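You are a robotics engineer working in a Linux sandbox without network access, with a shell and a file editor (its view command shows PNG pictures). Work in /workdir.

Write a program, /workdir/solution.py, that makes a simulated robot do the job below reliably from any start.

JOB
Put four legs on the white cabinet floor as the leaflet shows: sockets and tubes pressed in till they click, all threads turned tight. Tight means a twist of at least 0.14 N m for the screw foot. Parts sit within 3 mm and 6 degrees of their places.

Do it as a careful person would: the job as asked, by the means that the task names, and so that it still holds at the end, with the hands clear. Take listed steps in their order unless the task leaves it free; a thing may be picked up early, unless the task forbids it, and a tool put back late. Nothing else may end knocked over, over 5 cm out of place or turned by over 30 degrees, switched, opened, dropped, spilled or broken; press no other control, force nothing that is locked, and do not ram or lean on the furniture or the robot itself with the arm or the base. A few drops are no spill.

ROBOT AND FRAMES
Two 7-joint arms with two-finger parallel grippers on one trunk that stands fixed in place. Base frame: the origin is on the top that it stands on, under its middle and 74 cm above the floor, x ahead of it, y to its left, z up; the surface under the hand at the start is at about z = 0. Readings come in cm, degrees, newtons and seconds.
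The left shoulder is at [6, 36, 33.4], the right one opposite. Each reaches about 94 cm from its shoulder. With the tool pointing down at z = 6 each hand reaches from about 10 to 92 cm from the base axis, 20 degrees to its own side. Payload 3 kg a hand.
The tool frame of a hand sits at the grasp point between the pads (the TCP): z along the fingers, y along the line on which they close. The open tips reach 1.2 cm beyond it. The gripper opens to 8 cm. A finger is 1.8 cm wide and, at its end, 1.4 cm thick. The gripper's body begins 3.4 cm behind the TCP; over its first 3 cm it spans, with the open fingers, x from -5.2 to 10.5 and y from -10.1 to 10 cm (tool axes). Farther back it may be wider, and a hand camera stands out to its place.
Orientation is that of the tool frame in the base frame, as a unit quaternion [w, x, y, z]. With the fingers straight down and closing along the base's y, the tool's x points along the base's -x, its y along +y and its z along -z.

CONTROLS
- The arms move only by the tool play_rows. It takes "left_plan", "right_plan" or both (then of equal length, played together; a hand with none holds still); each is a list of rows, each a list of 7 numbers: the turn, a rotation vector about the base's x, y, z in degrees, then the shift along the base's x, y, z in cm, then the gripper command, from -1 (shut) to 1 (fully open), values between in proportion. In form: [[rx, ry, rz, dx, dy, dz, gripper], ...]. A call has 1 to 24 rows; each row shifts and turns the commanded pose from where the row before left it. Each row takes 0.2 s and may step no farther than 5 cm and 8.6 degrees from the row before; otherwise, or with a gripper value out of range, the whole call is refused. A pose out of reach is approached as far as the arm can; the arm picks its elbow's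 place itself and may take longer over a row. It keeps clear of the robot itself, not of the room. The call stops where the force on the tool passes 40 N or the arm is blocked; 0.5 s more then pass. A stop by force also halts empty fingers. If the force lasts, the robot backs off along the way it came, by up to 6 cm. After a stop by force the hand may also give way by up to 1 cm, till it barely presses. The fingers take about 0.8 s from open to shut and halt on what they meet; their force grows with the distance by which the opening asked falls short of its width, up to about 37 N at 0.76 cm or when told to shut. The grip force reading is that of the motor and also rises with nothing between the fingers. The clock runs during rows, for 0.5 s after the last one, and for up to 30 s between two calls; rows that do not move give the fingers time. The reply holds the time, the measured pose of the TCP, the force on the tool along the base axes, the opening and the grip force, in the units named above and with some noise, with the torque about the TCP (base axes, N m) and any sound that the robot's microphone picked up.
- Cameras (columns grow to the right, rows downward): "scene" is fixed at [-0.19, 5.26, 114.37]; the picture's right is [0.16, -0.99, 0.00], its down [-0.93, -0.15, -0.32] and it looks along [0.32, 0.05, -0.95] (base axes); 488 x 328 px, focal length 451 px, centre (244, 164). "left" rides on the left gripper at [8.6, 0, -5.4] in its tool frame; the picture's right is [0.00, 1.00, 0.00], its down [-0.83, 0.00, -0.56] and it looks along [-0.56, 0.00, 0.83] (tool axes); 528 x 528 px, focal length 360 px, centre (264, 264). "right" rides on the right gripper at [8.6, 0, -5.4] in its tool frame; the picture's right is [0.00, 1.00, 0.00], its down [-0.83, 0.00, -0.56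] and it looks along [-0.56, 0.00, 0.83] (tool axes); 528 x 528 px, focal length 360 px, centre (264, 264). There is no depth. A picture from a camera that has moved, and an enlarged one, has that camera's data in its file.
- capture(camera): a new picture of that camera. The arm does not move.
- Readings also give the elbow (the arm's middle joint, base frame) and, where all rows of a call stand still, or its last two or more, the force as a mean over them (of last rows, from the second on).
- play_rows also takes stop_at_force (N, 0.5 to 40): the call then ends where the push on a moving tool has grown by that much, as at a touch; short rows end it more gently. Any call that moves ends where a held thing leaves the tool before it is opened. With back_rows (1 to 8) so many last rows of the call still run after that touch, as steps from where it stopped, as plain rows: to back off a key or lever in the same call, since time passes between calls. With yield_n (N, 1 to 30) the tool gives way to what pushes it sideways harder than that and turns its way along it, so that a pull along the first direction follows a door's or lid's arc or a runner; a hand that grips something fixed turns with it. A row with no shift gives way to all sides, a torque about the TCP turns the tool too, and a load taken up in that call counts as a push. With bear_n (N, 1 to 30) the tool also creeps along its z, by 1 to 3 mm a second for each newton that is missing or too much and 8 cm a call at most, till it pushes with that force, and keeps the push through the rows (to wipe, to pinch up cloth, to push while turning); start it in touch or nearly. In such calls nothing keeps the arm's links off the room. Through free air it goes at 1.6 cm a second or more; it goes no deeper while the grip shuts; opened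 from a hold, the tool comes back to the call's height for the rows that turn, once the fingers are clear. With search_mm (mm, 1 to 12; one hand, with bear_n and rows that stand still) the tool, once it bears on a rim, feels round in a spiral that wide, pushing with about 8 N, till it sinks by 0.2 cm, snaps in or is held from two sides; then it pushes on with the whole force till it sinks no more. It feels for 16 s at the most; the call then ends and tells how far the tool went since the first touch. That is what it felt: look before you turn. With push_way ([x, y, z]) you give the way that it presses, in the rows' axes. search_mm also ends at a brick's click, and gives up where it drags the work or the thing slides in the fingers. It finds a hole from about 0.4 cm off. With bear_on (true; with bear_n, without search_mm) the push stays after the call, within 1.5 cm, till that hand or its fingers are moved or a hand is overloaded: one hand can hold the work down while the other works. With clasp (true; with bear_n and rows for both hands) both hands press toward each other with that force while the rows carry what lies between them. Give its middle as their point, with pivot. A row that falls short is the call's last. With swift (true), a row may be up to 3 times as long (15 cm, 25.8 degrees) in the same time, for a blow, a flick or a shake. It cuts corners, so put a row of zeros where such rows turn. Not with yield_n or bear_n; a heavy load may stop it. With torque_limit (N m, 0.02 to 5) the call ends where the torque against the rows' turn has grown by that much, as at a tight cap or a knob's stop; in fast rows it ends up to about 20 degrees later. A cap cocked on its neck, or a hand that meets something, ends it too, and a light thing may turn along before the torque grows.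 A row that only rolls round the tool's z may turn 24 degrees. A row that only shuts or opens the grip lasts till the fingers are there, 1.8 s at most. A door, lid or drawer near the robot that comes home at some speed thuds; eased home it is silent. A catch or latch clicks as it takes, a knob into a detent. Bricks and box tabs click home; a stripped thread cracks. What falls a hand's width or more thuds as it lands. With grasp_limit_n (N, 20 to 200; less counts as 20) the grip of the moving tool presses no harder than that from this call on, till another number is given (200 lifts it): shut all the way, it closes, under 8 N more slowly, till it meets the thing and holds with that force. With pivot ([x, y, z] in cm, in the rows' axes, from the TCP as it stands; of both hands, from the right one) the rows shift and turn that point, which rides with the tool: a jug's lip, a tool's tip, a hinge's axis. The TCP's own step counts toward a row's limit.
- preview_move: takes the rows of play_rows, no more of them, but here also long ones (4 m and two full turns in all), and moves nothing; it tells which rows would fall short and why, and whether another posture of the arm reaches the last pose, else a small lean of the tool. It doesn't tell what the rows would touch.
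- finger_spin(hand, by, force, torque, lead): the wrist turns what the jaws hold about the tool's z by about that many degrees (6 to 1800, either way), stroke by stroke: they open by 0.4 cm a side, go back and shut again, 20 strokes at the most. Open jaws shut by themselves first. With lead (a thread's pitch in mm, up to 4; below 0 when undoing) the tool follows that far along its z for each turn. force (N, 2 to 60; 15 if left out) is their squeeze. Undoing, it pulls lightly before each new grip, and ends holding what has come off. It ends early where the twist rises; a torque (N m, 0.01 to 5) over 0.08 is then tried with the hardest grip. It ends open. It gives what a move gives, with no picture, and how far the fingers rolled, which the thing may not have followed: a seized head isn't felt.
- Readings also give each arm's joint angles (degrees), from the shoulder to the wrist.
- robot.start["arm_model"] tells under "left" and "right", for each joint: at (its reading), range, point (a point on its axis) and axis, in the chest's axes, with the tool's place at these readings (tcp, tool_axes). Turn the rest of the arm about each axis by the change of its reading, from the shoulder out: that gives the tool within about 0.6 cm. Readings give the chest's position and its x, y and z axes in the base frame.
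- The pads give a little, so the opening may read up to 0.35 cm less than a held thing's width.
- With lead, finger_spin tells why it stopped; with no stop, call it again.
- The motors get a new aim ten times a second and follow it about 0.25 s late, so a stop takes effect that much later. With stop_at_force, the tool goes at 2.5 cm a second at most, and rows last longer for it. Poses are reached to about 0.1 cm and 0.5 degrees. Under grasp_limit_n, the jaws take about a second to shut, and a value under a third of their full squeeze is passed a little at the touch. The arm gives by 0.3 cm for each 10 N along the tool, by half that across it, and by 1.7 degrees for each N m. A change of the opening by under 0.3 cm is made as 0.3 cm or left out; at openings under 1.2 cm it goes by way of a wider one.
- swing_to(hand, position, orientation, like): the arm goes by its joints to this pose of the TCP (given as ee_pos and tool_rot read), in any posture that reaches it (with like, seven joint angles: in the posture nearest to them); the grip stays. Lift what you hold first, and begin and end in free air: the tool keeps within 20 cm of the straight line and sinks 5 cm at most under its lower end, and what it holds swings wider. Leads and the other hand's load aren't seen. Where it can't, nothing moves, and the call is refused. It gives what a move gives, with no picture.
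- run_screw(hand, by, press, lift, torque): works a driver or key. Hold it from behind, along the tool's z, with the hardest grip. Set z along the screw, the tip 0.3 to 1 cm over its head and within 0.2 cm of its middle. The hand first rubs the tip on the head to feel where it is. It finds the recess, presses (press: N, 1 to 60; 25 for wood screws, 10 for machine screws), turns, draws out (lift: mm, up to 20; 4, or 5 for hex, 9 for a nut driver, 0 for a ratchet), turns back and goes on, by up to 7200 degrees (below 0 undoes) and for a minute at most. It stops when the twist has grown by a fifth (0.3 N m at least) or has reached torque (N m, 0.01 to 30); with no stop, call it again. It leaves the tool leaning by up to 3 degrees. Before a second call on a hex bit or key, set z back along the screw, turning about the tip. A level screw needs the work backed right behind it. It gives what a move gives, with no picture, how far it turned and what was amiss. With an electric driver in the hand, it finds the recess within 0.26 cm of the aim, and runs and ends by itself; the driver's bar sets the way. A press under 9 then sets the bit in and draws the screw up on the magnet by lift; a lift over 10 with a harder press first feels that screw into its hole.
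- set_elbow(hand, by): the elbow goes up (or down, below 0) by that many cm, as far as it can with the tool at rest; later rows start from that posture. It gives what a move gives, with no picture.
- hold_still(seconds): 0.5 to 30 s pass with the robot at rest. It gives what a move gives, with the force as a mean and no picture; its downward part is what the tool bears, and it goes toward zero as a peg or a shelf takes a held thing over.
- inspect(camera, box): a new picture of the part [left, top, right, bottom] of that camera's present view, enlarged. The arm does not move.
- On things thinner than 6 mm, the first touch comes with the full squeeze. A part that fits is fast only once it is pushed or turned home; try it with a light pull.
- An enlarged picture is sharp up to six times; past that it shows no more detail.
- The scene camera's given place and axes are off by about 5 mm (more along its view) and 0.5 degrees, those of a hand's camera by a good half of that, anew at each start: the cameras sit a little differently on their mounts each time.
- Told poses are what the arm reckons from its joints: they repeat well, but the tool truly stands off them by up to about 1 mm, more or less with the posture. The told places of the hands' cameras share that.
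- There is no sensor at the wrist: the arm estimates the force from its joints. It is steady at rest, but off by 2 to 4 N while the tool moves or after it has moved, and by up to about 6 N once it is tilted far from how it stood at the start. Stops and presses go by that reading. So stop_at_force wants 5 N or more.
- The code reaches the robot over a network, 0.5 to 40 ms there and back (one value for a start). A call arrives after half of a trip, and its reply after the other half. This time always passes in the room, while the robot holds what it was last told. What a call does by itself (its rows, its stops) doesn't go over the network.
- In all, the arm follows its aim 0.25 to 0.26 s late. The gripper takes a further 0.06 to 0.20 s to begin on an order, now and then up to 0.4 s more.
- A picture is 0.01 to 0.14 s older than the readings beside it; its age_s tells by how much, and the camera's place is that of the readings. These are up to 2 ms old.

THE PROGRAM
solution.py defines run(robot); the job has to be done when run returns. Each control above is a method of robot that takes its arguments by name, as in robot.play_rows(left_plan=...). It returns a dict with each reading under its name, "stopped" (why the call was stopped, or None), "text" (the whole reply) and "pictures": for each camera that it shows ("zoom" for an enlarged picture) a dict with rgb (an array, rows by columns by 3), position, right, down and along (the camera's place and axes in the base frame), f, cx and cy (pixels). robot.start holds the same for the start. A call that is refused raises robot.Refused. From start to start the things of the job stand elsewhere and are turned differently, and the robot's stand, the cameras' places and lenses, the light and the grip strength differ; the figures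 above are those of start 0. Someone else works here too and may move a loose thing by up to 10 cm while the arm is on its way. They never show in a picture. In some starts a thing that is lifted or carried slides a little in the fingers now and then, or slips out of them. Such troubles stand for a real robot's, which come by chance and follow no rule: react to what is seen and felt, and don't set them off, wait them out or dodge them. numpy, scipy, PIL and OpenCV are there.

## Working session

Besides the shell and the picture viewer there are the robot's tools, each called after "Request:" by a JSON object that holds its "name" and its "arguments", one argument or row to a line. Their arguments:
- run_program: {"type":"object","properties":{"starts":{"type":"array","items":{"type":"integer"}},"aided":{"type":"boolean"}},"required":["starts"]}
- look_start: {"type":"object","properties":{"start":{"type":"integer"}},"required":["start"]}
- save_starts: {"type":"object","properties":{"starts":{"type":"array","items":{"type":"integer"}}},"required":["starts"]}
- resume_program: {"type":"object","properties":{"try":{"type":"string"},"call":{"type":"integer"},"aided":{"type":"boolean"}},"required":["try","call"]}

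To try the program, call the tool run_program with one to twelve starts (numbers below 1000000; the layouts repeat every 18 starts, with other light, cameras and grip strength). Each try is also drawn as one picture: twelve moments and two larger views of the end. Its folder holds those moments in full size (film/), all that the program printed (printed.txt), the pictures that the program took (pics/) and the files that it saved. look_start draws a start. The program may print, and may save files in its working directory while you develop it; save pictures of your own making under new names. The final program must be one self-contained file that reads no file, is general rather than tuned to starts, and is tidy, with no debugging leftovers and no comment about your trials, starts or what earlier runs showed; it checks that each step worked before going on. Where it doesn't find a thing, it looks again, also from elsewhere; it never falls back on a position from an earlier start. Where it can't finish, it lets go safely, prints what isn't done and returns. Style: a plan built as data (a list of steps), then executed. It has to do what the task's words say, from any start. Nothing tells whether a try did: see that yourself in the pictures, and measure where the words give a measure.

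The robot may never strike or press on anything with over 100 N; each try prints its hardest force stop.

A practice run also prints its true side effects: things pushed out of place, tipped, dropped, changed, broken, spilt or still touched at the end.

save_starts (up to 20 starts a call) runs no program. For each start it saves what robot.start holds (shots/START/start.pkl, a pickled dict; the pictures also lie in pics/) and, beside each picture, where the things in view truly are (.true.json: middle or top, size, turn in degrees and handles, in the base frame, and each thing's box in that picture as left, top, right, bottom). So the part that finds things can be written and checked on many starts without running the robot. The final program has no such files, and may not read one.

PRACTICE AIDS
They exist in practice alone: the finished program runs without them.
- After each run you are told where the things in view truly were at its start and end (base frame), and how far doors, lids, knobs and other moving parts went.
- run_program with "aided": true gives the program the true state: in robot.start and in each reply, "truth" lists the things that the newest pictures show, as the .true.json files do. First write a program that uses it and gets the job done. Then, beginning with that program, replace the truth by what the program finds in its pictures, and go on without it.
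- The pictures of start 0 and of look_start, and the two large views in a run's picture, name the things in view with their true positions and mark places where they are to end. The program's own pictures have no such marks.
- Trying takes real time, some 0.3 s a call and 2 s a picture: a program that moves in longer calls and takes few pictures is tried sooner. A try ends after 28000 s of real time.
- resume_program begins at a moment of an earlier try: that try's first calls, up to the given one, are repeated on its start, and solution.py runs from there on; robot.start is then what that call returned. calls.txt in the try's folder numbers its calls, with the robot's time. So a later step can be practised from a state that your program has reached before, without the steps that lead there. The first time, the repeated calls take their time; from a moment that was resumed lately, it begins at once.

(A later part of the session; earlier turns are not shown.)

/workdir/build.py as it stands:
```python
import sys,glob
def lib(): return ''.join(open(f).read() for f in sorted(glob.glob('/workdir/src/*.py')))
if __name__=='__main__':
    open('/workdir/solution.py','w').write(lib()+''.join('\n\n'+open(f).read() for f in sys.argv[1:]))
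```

```bash
cd /workdir; cat src/g_*.py; cat dev/trace.py dev/replay.py
```

```text
# --------------------------------------------------------------------------------------------
# Choosing how to take a part and how to put it down
# --------------------------------------------------------------------------------------------

STAND_OFF = 7.0     # the hand comes and goes along its fingers from this far
LIFT = 7.0
SHOVE = 7.0
LET_GO = 1.6        # how much wider than a part the fingers open to let it go
LEAST_ROOM, AMPLE_ROOM = 0.15, 0.8
SPINS = np.arange(0.0, 360, 15)


@dataclass
class Grasp:
    """One way for an arm to take a part."""
    arm: Arm
    part: Part
    tool: np.ndarray        # the tool's pose in the part's frame as the fingers shut
    hold: np.ndarray        # the part's pose in the tool frame once they have shut
    width: float
    opening: float
    posture: np.ndarray     # the joints at the stand-off
    cost: float
    fitting: bool           # the part can go straight to its place; else it is laid down anew
    stroke: np.ndarray = None   # if the fingers are shut, the shift by which they shove the part


def backed_off(tools, distance):
    return shifted(tools, -distance * tools[..., :3, 2])


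def hand_room(solids, tools, openings):
    """Room round the fingers at each tool pose; the palm is to keep further off than they."""
    room, openings = np.full(len(tools), AMPLE_ROOM), np.broadcast_to(openings, len(tools))
    if len(tools):
        room = clearance(solids, place_points(tools, finger_points(openings)), reach=2).min(-1)
    free = room > 0
    if free.any():
        palm = clearance(solids, place_points(tools[free], PALM), reach=3).min(-1)
        room[free] = np.minimum(room[free], palm / 1.5 - 0.2)
    return room


def slant_cost(directions):
    return (angle_between(directions, -UP) / 55) ** 2


def approach_cost(solids, tools, openings):
    """A cost for coming in to each tool pose at a slant or through a tight gap."""
    openings, room = np.broadcast_to(openings, len(tools)), np.full(len(tools), AMPLE_ROOM)
    for back, spare in ((0, 0), (1.2, 0), (2.6, 0), (4.5, 0), (STAND_OFF, 0.7)):
        free = room > LEAST_ROOM
        gaps = hand_room(solids, backed_off(tools[free], back), openings[free])
        room[free] = np.minimum(room[free], gaps - spare)
    cost = 6 * (AMPLE_ROOM - room) ** 2 + slant_cost(tools[:, :3, 2])
    return np.where(room > LEAST_ROOM, cost, np.inf)


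def repeat_cost(space, tools):
    """A cost for tool poses that have been tried in vain before."""
    return sum(3 * (np.linalg.norm((tools - miss)[:, :3] * [4, 0, 4, 1], axis=(1, 2)) < 2.5)
               for miss in space.misses)


@functools.cache
def grips_on(kind):
    """Tool poses in a part's frame that put the pads on either side of its axis, or on its ends.

    With each come the hold that it gives, its width and cost, and a number that it shares
    with the grips that give the same hold. Where there is no room to reach well past the axis,
    the ends of the pads will do.
    """
    found = []
    for (width, x, z, cost), (short, extra), pitch in itertools.product(
            kind.grips, ((0, 0), (0.5, 1.5), (0.9, 5)), np.arange(-165.0, 181, 15)):
        if short and not 40 < abs(pitch) < 140:
            continue
        rotations = tool_rotation(SPINS, pitch)
        tools = pose((x, 0, z) - (PAD_MIDDLE + short) * rotations[..., 2], rotations)
        first = len(found)
        for tool in tools[hand_room(kind.solids + kind.ribs, tools, width + 0.3) > 0.1]:
            hold = np.linalg.inv(tools[0] if kind.round else tool)
            found.append((tool, hold, width, cost + extra, first if kind.round else len(found)))
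    for (width, z, radius), roll in itertools.product(kind.pinches, (90.0, -90.0)):
        rotations = tool_rotation(SPINS, 0.0, roll)
        tools = pose(z * UP - (PAD_MIDDLE + radius) * rotations[..., 2], rotations)
        for tool in tools[hand_room(kind.solids + kind.ribs, tools, width + 0.3) > 0.1]:
            found.append((tool, np.linalg.inv(tool), width, 3, len(found)))
    return [np.array(column) for column in zip(*found)]


def spun_level(part):
    """A round part's pose, turned about its own axis till its y lies level."""
    axis = part.pose[:3, 2]
    return pose(part.middle, frame_from(axis, X if abs(axis[2]) > 0.98 else UP)[:, [1, 2, 0]])


def homes(space, kind, leg):
    """The poses in which a part sits right in a leg."""
    return space.floor @ pose(leg + kind.seat * UP, turn(UP, SPINS if kind.round else [0.0, 180.0]))


def open_spots(space, arm, part):
    """A few level spots with room round them, well in from the bench's edges, and their costs."""
    board = space.furniture[1]
    spots = level_grid((15, 80), (-70, 70), -3, 3).reshape(-1, 3)
    from_edge, inland = board.distance(spots), -space.bench.distance(spots - 20 * UP)
    spots[:, 2] = np.where(from_edge < 0, BOARD_HEIGHT, 0)
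    others = [solid for solid in space.obstacles(but=part) if solid not in (TABLE, board)]
    room = clearance(others, spots + UP, reach=12)
    reach = length((spots - arm.chain.shoulder)[:, :2])
    costs = (np.abs(reach - 52) / 15 + (12 - room) / 4 + np.maximum(0, 8 - from_edge) / 8
             + length(spots - part.middle) / 80 + space.random.random(len(spots)) / 3)
    costs[(np.abs(from_edge) < 4.5) | (room < 5.5) | (inland < 10)] = np.inf
    chosen = []
    while len(chosen) < 3 and np.isfinite(costs.min()):
        chosen.append((spots[np.argmin(costs)], costs.min()))
        costs[length(spots - chosen[-1][0]) < 8] = np.inf
    return chosen


def resting_places(space, arm, part):
    """Poses for laying a part down in the open, and their costs.

    It is best laid as nearly upright as may be, with room for a hand beyond its top.
    """
    kind, poses, costs = part.kind, [], []
    for (spot, cost), tilt in itertools.product(open_spots(space, arm, part), kind.rests[:-1]):
        for yaw, way in itertools.product(SPINS[::2], (1, -1) if tilt else (1,)):
            rotation = turn(UP, yaw) @ turn(Y if kind.round else X, way * tilt)
            poses.append(pose(spot - (kind.points @ rotation[2]).min() * UP, rotation))
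            costs.append(cost + tilt / 30)
    poses = np.reshape(poses, (-1, 4, 4))
    beyond = poses[:, :3, 3] + 14 * (poses[:, :3, 2] + UP)
    return poses, costs + (12 - clearance(space.obstacles(but=part), beyond, reach=12)) / 4


def plan_release(space, arm, part, hold, width, targets, costs=0.0):
    """The best way to bring a held part down onto one of some poses and to draw back from it.

    The answer is the cost, that pose, and the joints for waiting above it; or None.
    """
    tools = targets @ np.linalg.inv(hold)
    steep = tools[:, 2, 2] < 0.1
    costs = np.broadcast_to(costs, len(tools))[steep]
    targets, tools, solids = targets[steep], tools[steep], space.obstacles(but=part)
    costs = costs + approach_cost(solids, tools, width + LET_GO)
    above = shifted(tools, (part.kind.entry + 3.5) * UP)
    free = np.isfinite(costs)
    free[free] = hand_room(solids, above[free], width) > 1
    found = space.best_posture(arm, above[free], costs[free],
                               [tools[free], backed_off(tools[free], STAND_OFF)])
    return found and (found[0], targets[free][found[1]], found[2][0])


def release_estimate(kind, holds, targets, costs):
    """For each hold, about what it costs to put the part down with the palm above the ground."""
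    costs = np.broadcast_to(costs, len(targets))
    order = np.argsort(costs)
    order = order[np.unique(np.round(targets[order, 2, :3], 2) + 0.0, axis=0, return_index=True)[1]]
    tools = pose(rotation=targets[order, None, :3, :3]) @ np.linalg.inv(holds)
    ground = (targets[order, 2, :3] @ kind.points.T).min(1)
    heights = (tools[..., 2, :3] @ PALM[::2].T).min(-1) + tools[..., 2, 3] - ground[:, None]
    total = slant_cost(tools[..., :3, 2]) + costs[order, None]
    return total.min(0, where=(heights > 0.5) & (tools[..., 2, 2] < 0.1), initial=np.inf)


def plan_grasp(space, arm, part, targets, target_costs=0.0, skews=(0,), fitting=True):
    """The best grasp by which an arm can take a part and bring it to one of some poses, or None.

    A skewed grasp meets a lying tube askew and lets the fingers turn it square as they shut.
    For fitting, the fingers have to be clear of the end that goes in.
    """
    if part.kind.round:
        part.pose = spun_level(part)
    grips, holds, widths, costs, rows = grips_on(part.kind)
    onward = release_estimate(part.kind, holds, targets, target_costs)
    usable = np.isfinite(onward) & (grips[:, :3, 2] @ part.pose[2, :3] < -0.2)
    if fitting:
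        usable &= (widths == part.kind.grips[0][0]) & (costs < 5)
    which, skew, spare = combine(np.flatnonzero(usable), skews, [2.2, 1.0])
    tools, angle = part.pose @ grips[which], np.radians(np.abs(skew))
    tools[:, :3, :3] = turn(UP, skew) @ tools[:, :3, :3]
    openings = np.minimum((widths[which] + 1.8 * np.sin(angle)) / np.cos(angle) + spare, 8)
    total = (costs[which] + onward[which] + np.abs(skew) / 10
             + approach_cost(space.obstacles(), tools, openings) + repeat_cost(space, tools))
    free = np.isfinite(total)
    lifted = shifted(tools[free], LIFT / 2 * UP)
    room = hand_room(space.obstacles(but=part), lifted, widths[which[free]])
    total[free] += np.where(room > 0.3, 0, np.inf)
    best, tried = None, 0
    while tried < (4 if best else 24) and np.isfinite(total).any():
        tried += 1
        free = np.argsort(total)[:min(120, np.isfinite(total).sum())]
        found = space.best_posture(arm, backed_off(tools[free], STAND_OFF), total[free],
                                   [tools[free], shifted(tools[free], LIFT * UP)])
        if not found:
            total[free] = np.inf
            continue
        index = free[found[1]]
        grip = which[index]
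        total[rows[which] == rows[grip]] = np.inf
        release = plan_release(space, arm, part, holds[grip], widths[grip], targets, target_costs)
        cost = found[0] - onward[grip] + release[0] if release else np.inf
        if cost < (best.cost if best else np.inf):
            best = Grasp(arm, part, np.linalg.inv(part.pose) @ tools[index], holds[grip],
                         widths[grip], openings[index], found[2][0], cost, fitting)
    return best


def ways_into_the_open(space, part):
    """Level directions in which a part can slide to more room, their costs, and the ground's z."""
    points = place_points(part.pose, np.concatenate(
        [part.kind.points * [1, 1, share] for share in (1, 0.3, -0.3)]))
    ground, ways = points[:, 2].min(), turn(UP, SPINS) @ X
    others = [solid for solid in space.obstacles(but=part) if solid.high[2] > ground + 0.5]
    strokes = ways * np.linspace(0, SHOVE, 8)[:, None, None]
    gaps = clearance(others, points + strokes[:, :, None]).min(2)
    ends = part.middle + strokes[[0, -1]]
    before, after = clearance(others, ends, reach=5) + clearance(others, ends + 10 * UP, reach=14)
    rolls_off = np.maximum(0, 5 + space.bench.distance(part.middle + 25 * ways - 20 * UP))
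    good = (gaps.min(0) > np.minimum(gaps[0], 0) - 0.15) & (after > before)
    return ways[good], (14 - after / 2 + rolls_off / 2)[good], ground


def plan_shove(space, arm, part):
    """The best way for an arm to push a part into the open with its fingers shut, or None."""
    ways, costs, ground = ways_into_the_open(space, part)
    if not len(ways):
        return None
    which, aside, height, yaw, pitch = combine(
        np.argsort(costs)[:10], (-2.5, 0, 2.5), (1.7, 2.6, 3.4), SPINS[::2], (-20.0, 0, 25, 45, 60))
    ways, tips = ways[which], finger_points(0.0)[::2]
    tools = pose(part.middle * [1, 1, 0] + aside[:, None] * np.cross(UP, ways) - 9 * ways
                 + (ground + height)[:, None] * UP, tool_rotation(yaw, pitch))
    for _ in range(6):
        gaps = clearance(part.solids(), place_points(tools, tips)).min(1)
        tools = shifted(tools, (gaps[:, None] - 0.4) * ways)
    meets = clearance(part.solids(), place_points(shifted(tools, 2 * ways), tips)).min(1) < -0.35
    tools, strokes = tools[meets], SHOVE * ways[meets]
    total = ((costs[which] + np.abs(aside) / 2)[meets]
             + approach_cost(space.obstacles(), tools, 0.0) + repeat_cost(space, tools))
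    for share in (0.15, 0.35, 0.65, 1):
        free = np.isfinite(total)
        under_way = shifted(tools, share * strokes)[free]
        total[free] += approach_cost(space.obstacles(but=part), under_way, 0.0) / 4
    free = np.argsort(total)[:min(400, np.isfinite(total).sum())]
    tools, strokes, ends = tools[free], strokes[free], shifted(tools, strokes)[free]
    found = space.best_posture(arm, backed_off(tools, STAND_OFF), total[free],
                               [tools, ends, backed_off(ends, STAND_OFF)])
    return found and Grasp(arm, part, np.linalg.inv(part.pose) @ tools[found[1]], None, 0.0, 0.0,
                           found[2][0], found[0], False, strokes[found[1]])
import pickle, time, sys, traceback
np.set_printoptions(suppress=True,precision=2,linewidth=200)
T={'t':0,'views':[],'n':0,'truth':[],'f':None,'depth':0}
def log(*a):
    if T['f'] is None: T['f']=open('log.txt','w')
    print('%6.1f %s'%(T['t'],' '*T['depth']),*a,file=T['f'],flush=True)
def pd(p): return '%s %s t%d q%.2f'%(p.kind.name,p.middle,round(tilt_of(p.pose)),p.quality)
def td(p):
    ts=[t for t in T['truth'] if t['name'].endswith(p.kind.name)]
    if not ts: return ''
    t=min(ts,key=lambda t:np.linalg.norm(p.middle-t['centre']))
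    return 'err %s tilt %.1f/%s'%(p.middle-t['centre'],tilt_of(p.pose),t['tilt'])
def gd(g):
    if not g: return '-'
    if g.stroke is not None: return '%s %s SHOVE c%.1f by %s from %s'%(g.arm.name,pd(g.part),g.cost,g.stroke,(g.part.pose@g.tool)[:3,3]-g.part.middle)
    W=g.part.pose@g.tool; G=np.linalg.inv(g.hold); k=np.hypot(*G[:2,3])/max(np.hypot(*G[:2,2]),1e-6) if np.hypot(*G[:2,2])>0.01 else .3
    return '%s %s %s c%.1f w%.1f z%.1f s%.1f p%d slant%d o%.1f'%(g.arm.name,pd(g.part),'fit' if g.fitting else 'ASIDE',g.cost,g.width,G[2,3]+k*G[2,2],k-.3,round(angle_between(G[:3,2],-UP)*np.sign(G[2,0]+1e-6)),round(angle_between(W[:3,2],-UP)),g.opening)
_call=Arm.call
def call(self,control,**k):
    r=_call(self,control,**k); T['t']=r.get('time',T['t']); T['n']+=1
    ex=[l for l in r.get('text','').splitlines() if l.startswith(('heard','stopped','fingers','strokes')) or 'since' in l]
    opts={a:b for a,b in k.items() if a not in('left_plan','right_plan','hand','position','orientation','like','seconds')}
    if control=='finger_spin': log('spin',self.name,self.joints.round(),self.tool[2,3].round(2),[l[:110] for l in r['text'].splitlines() if 'roll' in l][:1])
    elif ex or r.get('stopped'):
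        log('.',control[:6],list(opts.values())[:2],self.tool[:3,3],'F',np.array(r[self.name+'_ft_force']),'o%.2f'%self.opening,[e.replace('the force on the tool changed by as much as was asked','felt').replace('tool went since the first touch','went').split(';')[0][:70] for e in ex] or r.get('stopped') or '')
    return r
Arm.call=call
_sw=Arm.swing
def swing(self,q):
    q0=self.joints; ok=_sw(self,q); T['n']+=ok
    if not ok: log('REFUSED',q0.round(),q.round())
    elif self.chain.apart(self.joints,q)>9: log('OFF POSTURE',self.joints.round(),q.round())
    return ok
Arm.swing=swing
def snapshot(space):
    S=lambda s:s and (s.pose,s.half,s.rounding)
    return dict(floor=space.floor,bench=S(space.bench),screen=S(space.screen),furniture=[S(s) for s in space.furniture],leaflet=[S(s) for s in space.leaflet],misses=list(space.misses),
        parts=[(p.kind.name,p.pose.copy(),p.fitted,p.quality) for p in space.parts],
        arms=[dict(joints=a.joints,tool=a.tool,opening=a.opening,camera_error=a.camera_error,white=a.white,hold=a.hold,gripped=a.gripped,grip=a.grip,load=space.parts.index(a.load) if a.load in space.parts else None) for a in space.arms])
class Spy:
    def __init__(s,r): s.r=r
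    def __getattr__(s,n): return getattr(s.r,n)
    def capture(s,**k):
        r=s.r.capture(**k); T['n']+=1; T['truth']=r.get('truth') or []; T['pic']={a:b for a,b in r['pictures'][k['camera']].items() if a!='rgb'}; return r
_take=take_view
def take_view(space,arm):
    v=_take(space,arm); v.k=len(T['views'])
    T['views'].append(dict(by=sys._getframe(1).f_code.co_name,arm=arm.name,pic=T['pic'],truth=T['truth'],state=snapshot(space),t=T['t'],n=T['n']))
    return v
def wrap(name,before=None,after=None):
    f=globals()[name]
    def g(*a,**k):
        if before: log(name,before(*a,**k))
        t0=time.process_time(); T['depth']+=1
        try: r=f(*a,**k)
        except Setback as e:
            if not hasattr(e,'told'): e.told=1; log('SETBACK in',name,':',e,'view',len(T['views'])-1,'call',T['n'])
            raise
        finally: T['depth']-=1
        if after: log(name,'->',after(r,*a,**k),'(%.1fs cpu)'%(time.process_time()-t0))
        return r
    globals()[name]=g
    for s in PLAN:
        if s.action is f: s.action=g
        s.arguments=tuple(g if x is f else x for x in s.arguments)
wrap('note_parts',after=lambda r,space,views:'views %s\n'%[v.k for v in views]+'\n'.join('            '+pd(p) for p in space.loose()))
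wrap('calibrate',after=lambda r,views,fl:(r[0][:3,3],len(r[1]),np.std(r[1]).round(2)))
wrap('next_grasp',after=lambda r,*a:gd(r))
wrap('recognise',after=lambda r,space,part,views:(r,[v.k for v in views],pd(part),td(part),'last %.2f'%fit(part,views[-1:],space.things(but=part),reaches=(0.2,))[1]))
wrap('reach_for')
_mv=Arm.move
def move(self,goal,*a,**k):
    r=_mv(self,goal,*a,**k); who=sys._getframe(1).f_code.co_name
    if who=='ease': log('EASE',self.joints.round())
    elif not r and not self.is_at(goal,0.45): log('SHORT',who,self.name,difference(self.tool,goal)[0],self.joints.round())
    return r
Arm.move=move
_ot=Arm.open_to
def open_to(self,w):
    _ot(self,w)
    if w==0: log('shut o%.2f'%self.opening)
Arm.open_to=open_to
wrap('pick_up',before=lambda space,g:gd(g),after=lambda r,space,g:'o%.2f'%g.arm.opening)
def lad(r,space,arm):
    T['views'][-1]['hold']=arm.hold
    v=T['last']; return 'SLID '*(arm.gripped is arm.hold)+'v%d moved %.2f hold %s axis %s q%.2f %s'%(len(T['views'])-1,r,arm.hold[:3,3],arm.hold[:3,2],fit(arm.load,[v],space.things(),reaches=(0.2,),by_colour=False)[1],td(arm.load))
_t2=take_view
def take_view(space,arm):
    T['last']=_t2(space,arm); T['views'][-1]['by']=sys._getframe(1).f_code.co_name; return T['last']
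wrap('look_at_load',after=lad)
wrap('shove',before=lambda space,g:gd(g)); wrap('carry'); wrap('lay_aside',before=lambda *a:'',after=lambda r,*a:'')
_db=draw_back
def draw_back(arm,opening):
    if arm.load: log('let go',pd(arm.load),'tool',arm.tool[:3,3]); T['views'][-1].setdefault('letgo',[]).append((arm.tool,arm.hold))
    _db(arm,opening)
wrap('put_in',after=lambda r,*a:(r.fitted,pd(r)))
wrap('check_in_place',after=lambda r,space,part,places,views:([v.k for v in views],pd(part),np.array(offsets_from(places,part.pose)),td(part)))
wrap('press_home',before=lambda *a:''); wrap('screw_tight',before=lambda *a:'')
wrap('fit_part',before=lambda space,kind,leg,f:'======== %s %s call %d'%(kind.name,leg,T['n']))
_of=offsets_from
def offsets_from(places,where):
    r=_of(places,where)
    if sys._getframe(1).f_code.co_name=='check_legs': log('final',where[:3,3],np.array(r),'q%.2f'%sys._getframe(1).f_locals['quality'])
    return r
wrap('check_legs',before=lambda *a:'',after=lambda *a:'ok'); wrap('survey',before=lambda *a:'')
wrap('take_bearings',after=lambda r,space:(space.bench.low,space.bench.high))
_run=run
def run(robot):
    try: _run(Spy(robot))
    except Exception: log(traceback.format_exc()); print(traceback.format_exc())
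    finally:
        log('END cpu %.0f'%time.process_time(),'views',len(T['views']))
        pickle.dump(dict(start={k:v for k,v in robot.start.items() if k!='pictures'},views=T['views']),open('trace.pkl','wb'))
import build,sys,pickle,glob,time,json; exec(build.lib()); exec(open('/workdir/dev/data.py').read())
class Run:
    def __init__(s,name):
        s.path=sorted(glob.glob('/workdir/runs/*'+name))[-1]; s.d=pickle.load(open(s.path+'/trace.pkl','rb')); s.views=s.d['views']
        s.pics=[f for f in sorted(glob.glob(s.path+'/pics/*.png'),key=lambda f:int(f.split('/')[-1].split('_')[0])) if not f.split('/')[-1].startswith('000_')][-len(s.views):]
    def space(s,k):
        st=s.views[k]['state']; r=Stub(); r.start=s.d['start']; w=Workspace(r); S=lambda v:v and Solid(*v)
        w.floor=st['floor']; w.bench=S(st['bench']); w.screen=S(st['screen']); w.furniture=[S(v) for v in st['furniture']]; w.leaflet=[S(v) for v in st['leaflet']]; w.misses=list(st['misses'])
        w.parts=[Part([q for q in KINDS if q.name==n][0],P.copy(),f,q) for n,P,f,q in st['parts']]
        for a,e in zip(w.arms,st['arms']):
            for key in('joints','tool','opening','camera_error','white','hold','grip'): setattr(a,key,e[key])
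            a.load=None if e['load'] is None else w.parts[e['load']]
        for a,e in zip(w.arms,st['arms']): a.gripped=e.get('gripped',e['hold'])
        return w
    def view(s,k,w=None,like=None):
        own=s.space(k); e=s.views[k]; a=own.arms[e['arm']=='right']; p=dict(e['pic']); p['rgb']=np.asarray(Image.open(s.pics[k]).convert('RGB'))
        v=View(p,a,own.other(a)); v.k=k; v.e=e; w=w or own; v.arm=w.arms[e['arm']=='right']
        if v.arm.white is not None: v.rate_pixels(w.floor,w.bench,w.leaflet)
        return w,v
    def truth(s,k,p):
        ts=[t for t in s.views[k]['truth'] if t['name'].endswith(p.kind.name)]
        return min(ts,key=lambda t:np.linalg.norm(p.middle-t['centre'])) if ts else None
def overlay(v,p,occ=(),crop=(84,168,444,528),z=1.4):
    im=255*np.clip(v.rgb/255,0,1)**0.6; M=np.array([[z,0,-z*crop[0]],[0,z,-z*crop[1]]]); im=cv2.warpAffine(im,M,(int(z*(crop[2]-crop[0])),int(z*(crop[3]-crop[1]))),flags=cv2.INTER_CUBIC)
    o=Outline(p,v,list(occ))
    for q,out in zip(v.project(place_points(p.pose,o.points))*z+M[:,2],o.outer): cv2.circle(im,tuple(np.round(q*8).astype(int)),10,(255,0,0) if out else (0,255,255),-1,shift=3)
    cv2.putText(im,'v%d'%v.k,(4,16),0,0.6,(255,255,0),2)
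    return im
```

```bash
cd /workdir; ls runs | tail -30; L=$(ls -d runs/*038_start154); grep -n "search\|put_in\|SETBACK" $L/log.txt | head -40
```

```text
032_start138
032_start142
033_start200
033_start201
033_start202
033_start203
033_start204
033_start205
033_start206
033_start207
033_start208
033_start209
033_start210
033_start211
034_start203
035_start203
036_start0
037_start0
038_start149
038_start154
038_start156
038_start158
038_start159
038_start160
038_start161
038_start162
038_start163
038_start164
038_start169
038_start173
29: 132.8   put_in -> (True, 'socket [41.15 -9.48  4.37] t0 q0.97') (0.4s cpu)
43: 181.5   put_in -> (True, 'socket [41.16 13.52  4.37] t0 q0.99') (0.6s cpu)
58: 235.3   put_in -> (False, 'socket [26.16 13.53  4.49] t0 q0.89') (0.8s cpu)
87: 354.9   put_in -> (True, 'socket [26.15 -9.47  4.37] t0 q0.89') (2.7s cpu)
95: 377.2    SETBACK in pick_up : the tube slipped out of the fingers view 47 call 254
113: 453.8    SETBACK in pick_up : the tube slipped out of the fingers view 62 call 312
137: 550.1   put_in -> (True, 'tube [41.15 -9.48  8.3 ] t0 q0.62') (0.9s cpu)
151: 609.8   put_in -> (True, 'tube [41.16 13.52  8.3 ] t0 q0.73') (1.6s cpu)
165: 660.3   put_in -> (True, 'tube [26.16 13.53  8.3 ] t0 q0.70') (1.2s cpu)
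200: 789.7   put_in -> (True, 'tube [26.15 -9.47  8.3 ] t0 q0.80') (3.1s cpu)
215: 850.4   put_in -> (False, 'foot [41.15 -9.48 12.92] t0 q0.56') (0.7s cpu)
237:1047.5   put_in -> (False, 'foot [41.16 13.52 12.92] t0 q0.66') (1.5s cpu)
260:1254.1   put_in -> (False, 'foot [26.16 13.53 12.92] t0 q0.74') (1.2s cpu)
282:1439.8   put_in -> (False, 'foot [26.15 -9.47 12.92] t0 q0.72') (1.2s cpu)
```

```bash
cd /workdir; grep -h -A3 "since\|went" runs/*03[2-8]_start*/log.txt 2>/dev/null | grep -v "^--" | cut -c1-230 | head -120
```

```text
 173.7    . play_r [10, 4] [41.39 23.54  5.72] F [-1.4 -2.6  0.6] o3.89 ['the left went: [0.0, -0.01, -0.79]', 'stopped in row 3 (left hand): it sank and bears again, or is held from']
 176.9    . play_r [30] [41.37 23.52  5.59] F [-1.5 -1.8 -0.4] o3.89 ['heard: snap', 'stopped in row 10 (left hand): felt']
 176.9    let go socket [41.18 23.52  4.4 ] t0 q0.99 tool [41.37 23.52  5.59]
 181.2   put_in -> (True, 'socket [41.21 23.52  4.37] t0 q0.99') (0.3s cpu)
 223.0    . play_r [10, 4] [26.24 23.47  6.19] F [-0.1 -0.6 -0.5] o3.73 ['the right went: [-0.11, -0.09, -0.87]', 'stopped in row 3 (right hand): it sank and bears again, or is held fro']
 226.6    . play_r [30] [26.17 23.44  6.06] F [-0.6 -2.7 -0.5] o3.73 ['heard: snap', 'stopped in row 11 (right hand): felt']
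 226.6    let go socket [26.06 23.47  4.36] t0 q1.11 tool [26.17 23.44  6.06]
 230.8   put_in -> (True, 'socket [26.21 23.54  4.37] t0 q1.11') (0.3s cpu)
 428.5    . play_r [10, 4] [26.21 22.76  9.66] F [ 1.4 -2.1  2.6] o3.30 ['the left went: [0.0, -0.02, -1.79]', 'stopped in row 3 (left hand): it sank and bears again, or is held from']
 431.8    . play_r [30] [26.22 22.72  9.37] F [ 0.9 -2.1 -3.3] o3.30 ['heard: snap', 'stopped in row 10 (left hand): felt']
 431.8    let go tube [26.22 23.47  8.15] t0 q0.79 tool [26.22 22.72  9.37]
 436.5   put_in -> (True, 'tube [26.21 23.54  8.3 ] t0 q0.79') (0.8s cpu)
 541.0    . play_r [10, 4] [41.11  0.48 14.82] F [-0.3 -1.1 -1.1] o5.08 ['the left went: [-0.01, 0.02, -1.47]', 'stopped in row 3 (left hand): it sank and bears again, or is held from']
 543.2    . play_r [9] [41.1   0.48 14.82] F [ 0.  -0.5 -0.7] o5.08 ['stopped in row 4 (left hand): felt']
 544.2    look_at_load -> v64 moved 0.06 hold [-0.07  0.    1.85] axis [-0.01 -0.   -1.  ] q0.83 err [-0.03  0.01  0.07] tilt 0.3/0 (0.3s cpu)
 544.2    let go foot [41.17  0.51 12.97] t0 q0.74 tool [41.1   0.48 14.82]
 128.6    . play_r [10, 4] [36.18 -9.65  5.77] F [0.5 1.7 0.3] o3.90 ['the right went: [-0.02, -0.12, 0.06]', 'stopped in row 3 (right hand): it sank and bears again, or is held fro']
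 131.9    . play_r [30] [36.16 -9.57  5.62] F [-0.4  0.4  0.3] o3.90 ['heard: snap', 'stopped in row 10 (right hand): felt']
 131.9    let go socket [36.18 -9.58  4.4 ] t0 q0.92 tool [36.16 -9.57  5.62]
 136.4   put_in -> (True, 'socket [36.23 -9.47  4.37] t0 q0.92') (0.4s cpu)
 190.4    . play_r [10, 4] [36.15 13.57  5.71] F [ 0.9 -0.7  0.8] o3.90 ['the left went: [-0.09, 0.07, 0.04]', 'stopped in row 3 (left hand): it sank and bears again, or is held from']
 193.7    . play_r [30] [36.17 13.53  5.58] F [-0.2 -0.1 -0.5] o3.90 ['heard: snap', 'stopped in row 10 (left hand): felt']
 193.7    let go socket [36.18 13.53  4.41] t0 q0.83 tool [36.17 13.53  5.58]
 198.2   put_in -> (True, 'socket [36.24 13.53  4.37] t0 q0.83') (2.6s cpu)
 249.4    . play_r [10, 4] [21.4  13.51  6.14] F [ 0.9 -1.   0.7] o3.80 ['the right went: [0.0, -0.04, -0.79]', 'stopped in row 3 (right hand): it sank and bears again, or is held fro']
 252.9    . play_r [30] [21.38 13.48  5.97] F [ 1.5 -1.8  0.6] o3.80 ['heard: snap', 'stopped in row 11 (right hand): felt']
 252.9    let go socket [21.19 13.48  4.34] t0 q0.74 tool [21.38 13.48  5.97]
 257.2   put_in -> (True, 'socket [21.24 13.54  4.37] t0 q0.74') (0.5s cpu)
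 922.5    . play_r [10, 4] [36.28 13.46 14.71] F [ 0.6 -0.4  1.3] o5.03 ['the right went: [-0.02, -0.04, -1.44]', 'stopped in row 3 (right hand): it sank and bears again, or is held fro']
 924.7    . play_r [9] [36.29 13.46 14.71] F [ 0.7 -0.6  1.1] o5.03 ['stopped in row 4 (right hand): felt']
 925.7    look_at_load -> v93 moved 0.07 hold [0.02 0.   1.74] axis [-0.01  0.   -1.  ] q0.73 err [ 0.12 -0.05  0.07] tilt 0.8/0 (0.3s cpu)
 925.7    let go foot [36.32 13.45 12.97] t1 q0.65 tool [36.29 13.46 14.71]
 140.7    . play_r [10, 4] [41.23  0.55  5.73] F [-2.2  1.4  4.2] o3.92 ['the left went: [0.03, 0.05, 0.01]', 'stopped in row 3 (left hand): it sank and bears again, or is held from']
 144.0    . play_r [30] [41.16  0.59  5.62] F [-1.8  1.7 -0.3] o3.92 ['heard: snap', 'stopped in row 10 (left hand): felt']
 144.0    let go socket [41.15  0.6   4.37] t0 q0.95 tool [41.16  0.59  5.62]
 148.3   put_in -> (True, 'socket [41.22  0.53  4.37] t0 q0.95') (2.9s cpu)
 195.9    . play_r [10, 4] [41.27 23.48  6.24] F [-1.3  0.1  2.6] o3.80 ['the left went: [-0.03, 0.02, -0.8]', 'stopped in row 3 (left hand): it sank and bears again, or is held from']
 199.8    . play_r [30] [41.29 23.49  5.86] F [-0.9 -0.8  0.3] o3.84 ['heard: snap', 'stopped in row 12 (left hand): felt']
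 199.8    let go socket [41.19 23.54  4.14] t0 q0.88 tool [41.29 23.49  5.86]
 204.3   put_in -> (True, 'socket [41.2  23.53  4.37] t0 q0.88') (2.3s cpu)
 345.4    . play_r [10, 4] [41.25  0.6  10.69] F [0.  0.7 1.1] o3.32 ['the left went: [-0.06, 0.08, -1.8]', 'stopped in row 3 (left hand): it sank and bears again, or is held from']
 349.1    . play_r [30] [41.24  0.59 10.53] F [0.5 3.  1.3] o3.32 ['heard: snap', 'stopped in row 12 (left hand): felt']
 349.1    let go tube [41.23  0.58  8.28] t0 q0.96 tool [41.24  0.59 10.53]
 353.4   put_in -> (True, 'tube [41.22  0.53  8.3 ] t0 q0.96') (0.7s cpu)
 525.2    . play_r [10, 4] [26.35  0.17 11.83] F [ -6.6 -10.9   4.6] o3.24 ['the left went: [-0.09, 0.41, 0.01]']
 528.5    . play_r [30] [26.42 -0.16 11.64] F [ 0.8 -2.3 -2.8] o3.24 ['heard: snap', 'stopped in row 10 (left hand): the force on the tool passed its limit ']
 528.5    let go tube [26.23  0.66  8.24] t1 q0.68 tool [26.42 -0.16 11.64]
 532.8   put_in -> (True, 'tube [26.22  0.52  8.3 ] t0 q0.68') (1.1s cpu)
 580.6    . play_r [10, 4] [41.24  0.56 14.72] F [-0.5 -0.4  1.3] o5.04 ['the left went: [-0.06, 0.01, -1.49]', 'stopped in row 3 (left hand): it sank and bears again, or is held from']
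 582.8    . play_r [9] [41.25  0.56 14.72] F [-0.6 -0.4  1.1] o5.04 ['stopped in row 4 (left hand): felt']
 583.8    look_at_load -> v64 moved 0.11 hold [-0.05  0.    1.83] axis [-0.  0. -1.] q0.77 err [ 0.05  0.01 -0.01] tilt 0.4/0 (0.3s cpu)
 583.8    let go foot [41.25  0.51 12.89] t0 q0.80 tool [41.25  0.56 14.72]
 121.3    . play_r [10, 4] [41.17  0.57  6.03] F [ 0.8 -2.   1. ] o3.76 ['the right went: [-0.09, -0.08, -0.81]', 'stopped in row 3 (right hand): it sank and bears again, or is held fro']
 124.8    . play_r [30] [41.16  0.54  5.9 ] F [-0.5 -3.9 -0.5] o3.76 ['heard: snap', 'stopped in row 11 (right hand): felt']
 124.8    let go socket [41.11  0.56  4.28] t0 q0.90 tool [41.16  0.54  5.9 ]
 129.2   put_in -> (True, 'socket [41.21  0.64  4.37] t0 q0.90') (0.4s cpu)
 172.1    . play_r [10, 4] [41.25 23.49  5.62] F [ 1.7 -2.2  1.2] o3.89 ['the left went: [-0.02, -0.17, -0.92]', 'stopped in row 3 (left hand): it sank and bears again, or is held from']
 175.1    . play_r [30] [41.25 23.5   5.5 ] F [ 1.  -1.6  1.2] o3.89 ['heard: snap', 'stopped in row 9 (left hand): felt']
 175.1    let go socket [41.13 23.5   4.37] t0 q0.99 tool [41.25 23.5   5.5 ]
 179.3   put_in -> (True, 'socket [41.15 23.64  4.37] t0 q0.99') (0.4s cpu)
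 230.1    . play_r [10, 4] [26.38 23.42  6.03] F [ 0.1 -0.2 -0.6] o3.83 ['the left went: [0.03, -0.06, -0.97]', 'heard: snap', 'stopped in row 3 (left hand): it sank and bears again, or is held from']
 233.1    . play_r [30] [26.42 23.41  6.02] F [ 1.3 -2.3 -0.4] o3.83 ['stopped in row 9 (left hand): felt']
 233.1    let go socket [26.26 23.49  4.4 ] t0 q0.82 tool [26.42 23.41  6.02]
 237.4   put_in -> (True, 'socket [26.15 23.6   4.37] t0 q0.82') (0.3s cpu)
 278.5    . play_r [10, 4] [26.26  0.62  6.16] F [ 1.  -0.4  2.8] o3.85 ['the left went: [-0.03, -0.03, -0.76]', 'stopped in row 3 (left hand): it sank and bears again, or is held from']
 281.9    . play_r [30] [26.29  0.59  5.97] F [ 1.5 -0.2  0.9] o3.83 ['heard: snap', 'stopped in row 11 (left hand): felt']
 281.9    let go socket [26.11  0.5   4.36] t0 q0.85 tool [26.29  0.59  5.97]
 286.1   put_in -> (True, 'socket [26.21  0.6   4.37] t0 q0.85') (0.3s cpu)
 392.9    . play_r [10, 4] [40.66 22.81  9.51] F [-2.8 -1.3  7.5] o3.32 ['the left went: [0.04, -0.17, -0.03]']
 396.3    . play_r [30] [40.65 22.86  8.81] F [-5.1 -0.6 33.6] o3.34 ['heard: snap']
 396.3    SHORT push_in left [ 0.03  0.05 -0.55] [ 98.  32. -45. 151. -71.  56. -12.]
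 396.3    let go tube [41.2  23.41  7.68] t1 q0.75 tool [40.65 22.86  8.81]
 481.0    . play_r [10, 4] [26.23 23.05  9.64] F [ 2.3 -0.5  3.6] o3.28 ['the left went: [-0.04, -0.25, -1.57]', 'stopped in row 3 (left hand): it sank and bears again, or is held from']
 484.0    . play_r [30] [26.24 23.19  9.48] F [ 1.3 -0.2 -1.1] o3.28 ['heard: snap', 'stopped in row 9 (left hand): felt']
 484.0    let go tube [26.16 23.48  8.37] t0 q0.95 tool [26.24 23.19  9.48]
 488.2   put_in -> (True, 'tube [26.15 23.6   8.3 ] t0 q0.95') (0.7s cpu)
 631.4    . play_r [10, 4] [41.07  0.57 14.74] F [ 0.6 -0.4  0.9] o5.08 ['the left went: [-0.1, -0.06, -1.52]', 'stopped in row 3 (left hand): it sank and bears again, or is held from']
 633.4    . play_r [9] [41.07  0.57 14.74] F [0.  0.7 0.6] o5.08 ['stopped in row 4 (left hand): felt']
 634.4    look_at_load -> v80 moved 0.11 hold [-0.1   0.    1.83] axis [-0.01  0.   -1.  ] q0.96 err [-0.03  0.05  0.01] tilt 0.3/0 (0.1s cpu)
 634.4    let go foot [41.17  0.55 12.91] t0 q0.63 tool [41.07  0.57 14.74]
 834.4    . play_r [10, 4] [41.24 23.52 14.61] F [ 1.  -0.6  1.8] o5.10 ['the left went: [-0.04, -0.09, -1.53]', 'stopped in row 3 (left hand): it sank and bears again, or is held from']
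 836.3    . play_r [9] [41.24 23.52 14.6 ] F [ 0.  -0.2  2.9] o5.10 ['stopped in row 4 (left hand): felt']
 837.3    look_at_load -> v90 moved 0.02 hold [0.4  0.   1.65] axis [-0.26  0.   -0.96] q0.79 err [ 0.01 -0.01  0.02] tilt 0.4/0 (0.4s cpu)
 837.3    let go foot [41.21 23.49 12.92] t0 q0.61 tool [41.25 23.51 14.61]
1252.8    . play_r [10, 4] [26.17  0.55 14.66] F [ 1.5 -0.5  0.3] o5.15 ['the left went: [-0.04, 0.01, -1.46]', 'stopped in row 3 (left hand): it sank and bears again, or is held from']
1254.8    . play_r [9] [26.17  0.55 14.66] F [1.6 0.  0.5] o5.15 ['stopped in row 4 (left hand): felt']
1255.8    look_at_load -> v110 moved 0.04 hold [-0.4   0.    1.74] axis [ 0.25 -0.   -0.97] q0.80 err [-0.09  0.09 -0.02] tilt 0.5/0 (0.4s cpu)
1255.8    let go foot [26.11  0.59 12.88] t0 q0.72 tool [26.16  0.55 14.66]
 127.1    . play_r [10, 4] [41.39 -9.62  5.51] F [-0.7  0.1  2.4] o3.90 ['the right went: [-0.06, -0.1, 0.03]', 'stopped in row 3 (right hand): it sank and bears again, or is held fro']
 130.8    . play_r [30] [41.42 -9.58  5.34] F [ 1.2  1.6 -1.8] o3.90 ['heard: snap', 'stopped in row 11 (right hand): felt']
 130.8    let go socket [41.28 -9.58  4.26] t0 q0.91 tool [41.42 -9.58  5.34]
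 135.1   put_in -> (True, 'socket [41.26 -9.47  4.37] t0 q0.91') (0.4s cpu)
 237.5    . play_r [10, 4] [26.64 13.35  5.63] F [0.  0.9 1.9] o3.84 ['the right went: [0.1, -0.1, 0.02]', 'stopped in row 3 (right hand): it sank and bears again, or is held fro']
 240.4    . play_r [30] [26.58 13.41  5.48] F [-0.3  0.7  2.2] o3.84 ['heard: snap', 'stopped in row 8 (right hand): felt']
 240.4    let go socket [26.36 13.43  4.31] t0 q0.81 tool [26.58 13.41  5.48]
 244.9   put_in -> (True, 'socket [26.26 13.53  4.37] t0 q0.81') (0.4s cpu)
 347.4    . play_r [10, 4] [26.15 -9.42  6.16] F [-1.3 -0.8  4.5] o3.81 ['the left went: [-0.09, 0.07, 0.0]', 'stopped in row 3 (left hand): it sank and bears again, or is held from']
 350.9    . play_r [30] [26.15 -9.52  5.9 ] F [-4.8  4.5 28.2] o3.81 ['heard: snap']
 350.9    SHORT push_in left [ 0.02  0.13 -1.04] [ 69.  22.  -3. 137.   3.  20. -26.]
 350.9    let go socket [26.16 -9.54  4.23] t1 q0.82 tool [26.15 -9.52  5.9 ]
 391.6    . play_r [10, 4] [41.05 -9.51 10.74] F [-0.6 -0.1  1.6] o3.33 ['the left went: [-0.11, 0.02, -1.8]', 'stopped in row 3 (left hand): it sank and bears again, or is held from']
 395.2    . play_r [30] [41.12 -9.48 10.63] F [ 1.6  0.4 -2. ] o3.33 ['heard: snap', 'stopped in row 12 (left hand): felt']
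 395.2    let go tube [41.12 -9.49  8.35] t0 q0.78 tool [41.12 -9.48 10.63]
 399.4   put_in -> (True, 'tube [41.26 -9.47  8.3 ] t0 q0.78') (0.7s cpu)
 444.3    . play_r [10, 4] [41.11 13.34 11.69] F [-0.5 -1.5  0.8] o3.33 ['the left went: [-0.07, 0.01, -0.58]', 'stopped in row 3 (left hand): it sank and bears again, or is held from']
 449.8    . play_r [30] [41.06 13.05 10.65] F [-0.2 -2.2  1.5] o3.33 ['stopped in row 20 (left hand): felt']
 450.8    look_at_load -> v53 moved 0.14 hold [-0.37  0.    2.19] axis [ 0.25  0.   -0.97] q0.89 err [ 0.01 -0.11 -0.05] tilt 0.4/3 (0.3s cpu)
 450.8    let go tube [41.11 13.29  8.45] t0 q0.71 tool [41.05 13.1  10.66]
 633.5    . play_r [10, 4] [41.16 -9.54 14.76] F [-1.1 -1.4  1.4] o5.10 ['the left went: [-0.01, 0.03, -1.42]', 'stopped in row 3 (left hand): it sank and bears again, or is held from']
 635.2    . play_r [9] [41.16 -9.54 14.75] F [ 0.7 -3.  -3.7] o5.10 ['stopped in row 2 (left hand): felt']
 636.2    look_at_load -> v70 moved 0.07 hold [-0.49  0.    1.78] axis [ 0.25  0.   -0.97] q0.71 err [-0.05 -0.08 -0.01] tilt 0.3/0 (0.3s cpu)
 636.2    let go foot [41.15 -9.58 12.89] t0 q0.66 tool [41.16 -9.55 14.74]
 848.8    . play_r [10, 4] [41.38 13.44 14.84] F [-0.8  0.4  2. ] o5.04 ['the right went: [0.05, -0.1, -1.51]', 'stopped in row 3 (right hand): it sank and bears again, or is held fro']
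 850.6    . play_r [9] [41.38 13.44 14.83] F [-2.6 -3.7  4.2] o5.07 ['stopped in row 3 (right hand): felt']
 851.6    look_at_load -> v80 moved 0.08 hold [-0.05  0.    1.85] axis [-0.01  0.   -1.  ] q0.71 err [ 0.25 -0.07  0.07] tilt 0.5/0 (0.3s cpu)
 851.6    let go foot [41.45 13.43 12.97] t0 q0.60 tool [41.38 13.45 14.82]
1269.3    . play_r [10, 4] [26.16 -9.57 14.63] F [-12.5  11.   12.7] o5.07 ['the left went: [0.04, -0.08, -0.01]']
1271.7    . play_r [9] [26.17 -9.56 14.64] F [-1.5 -0.6  2.8] o5.07 ['stopped in row 5 (left hand): felt']
1272.7    look_at_load -> v100 moved 0.04 hold [-0.01  0.    1.72] axis [ 0.  0. -1.] q0.78 err [-0.13  0.06  0.02] tilt 0.9/0 (0.4s cpu)
1272.7    let go foot [26.17 -9.54 12.92] t1 q0.64 tool [26.16 -9.56 14.64]
```

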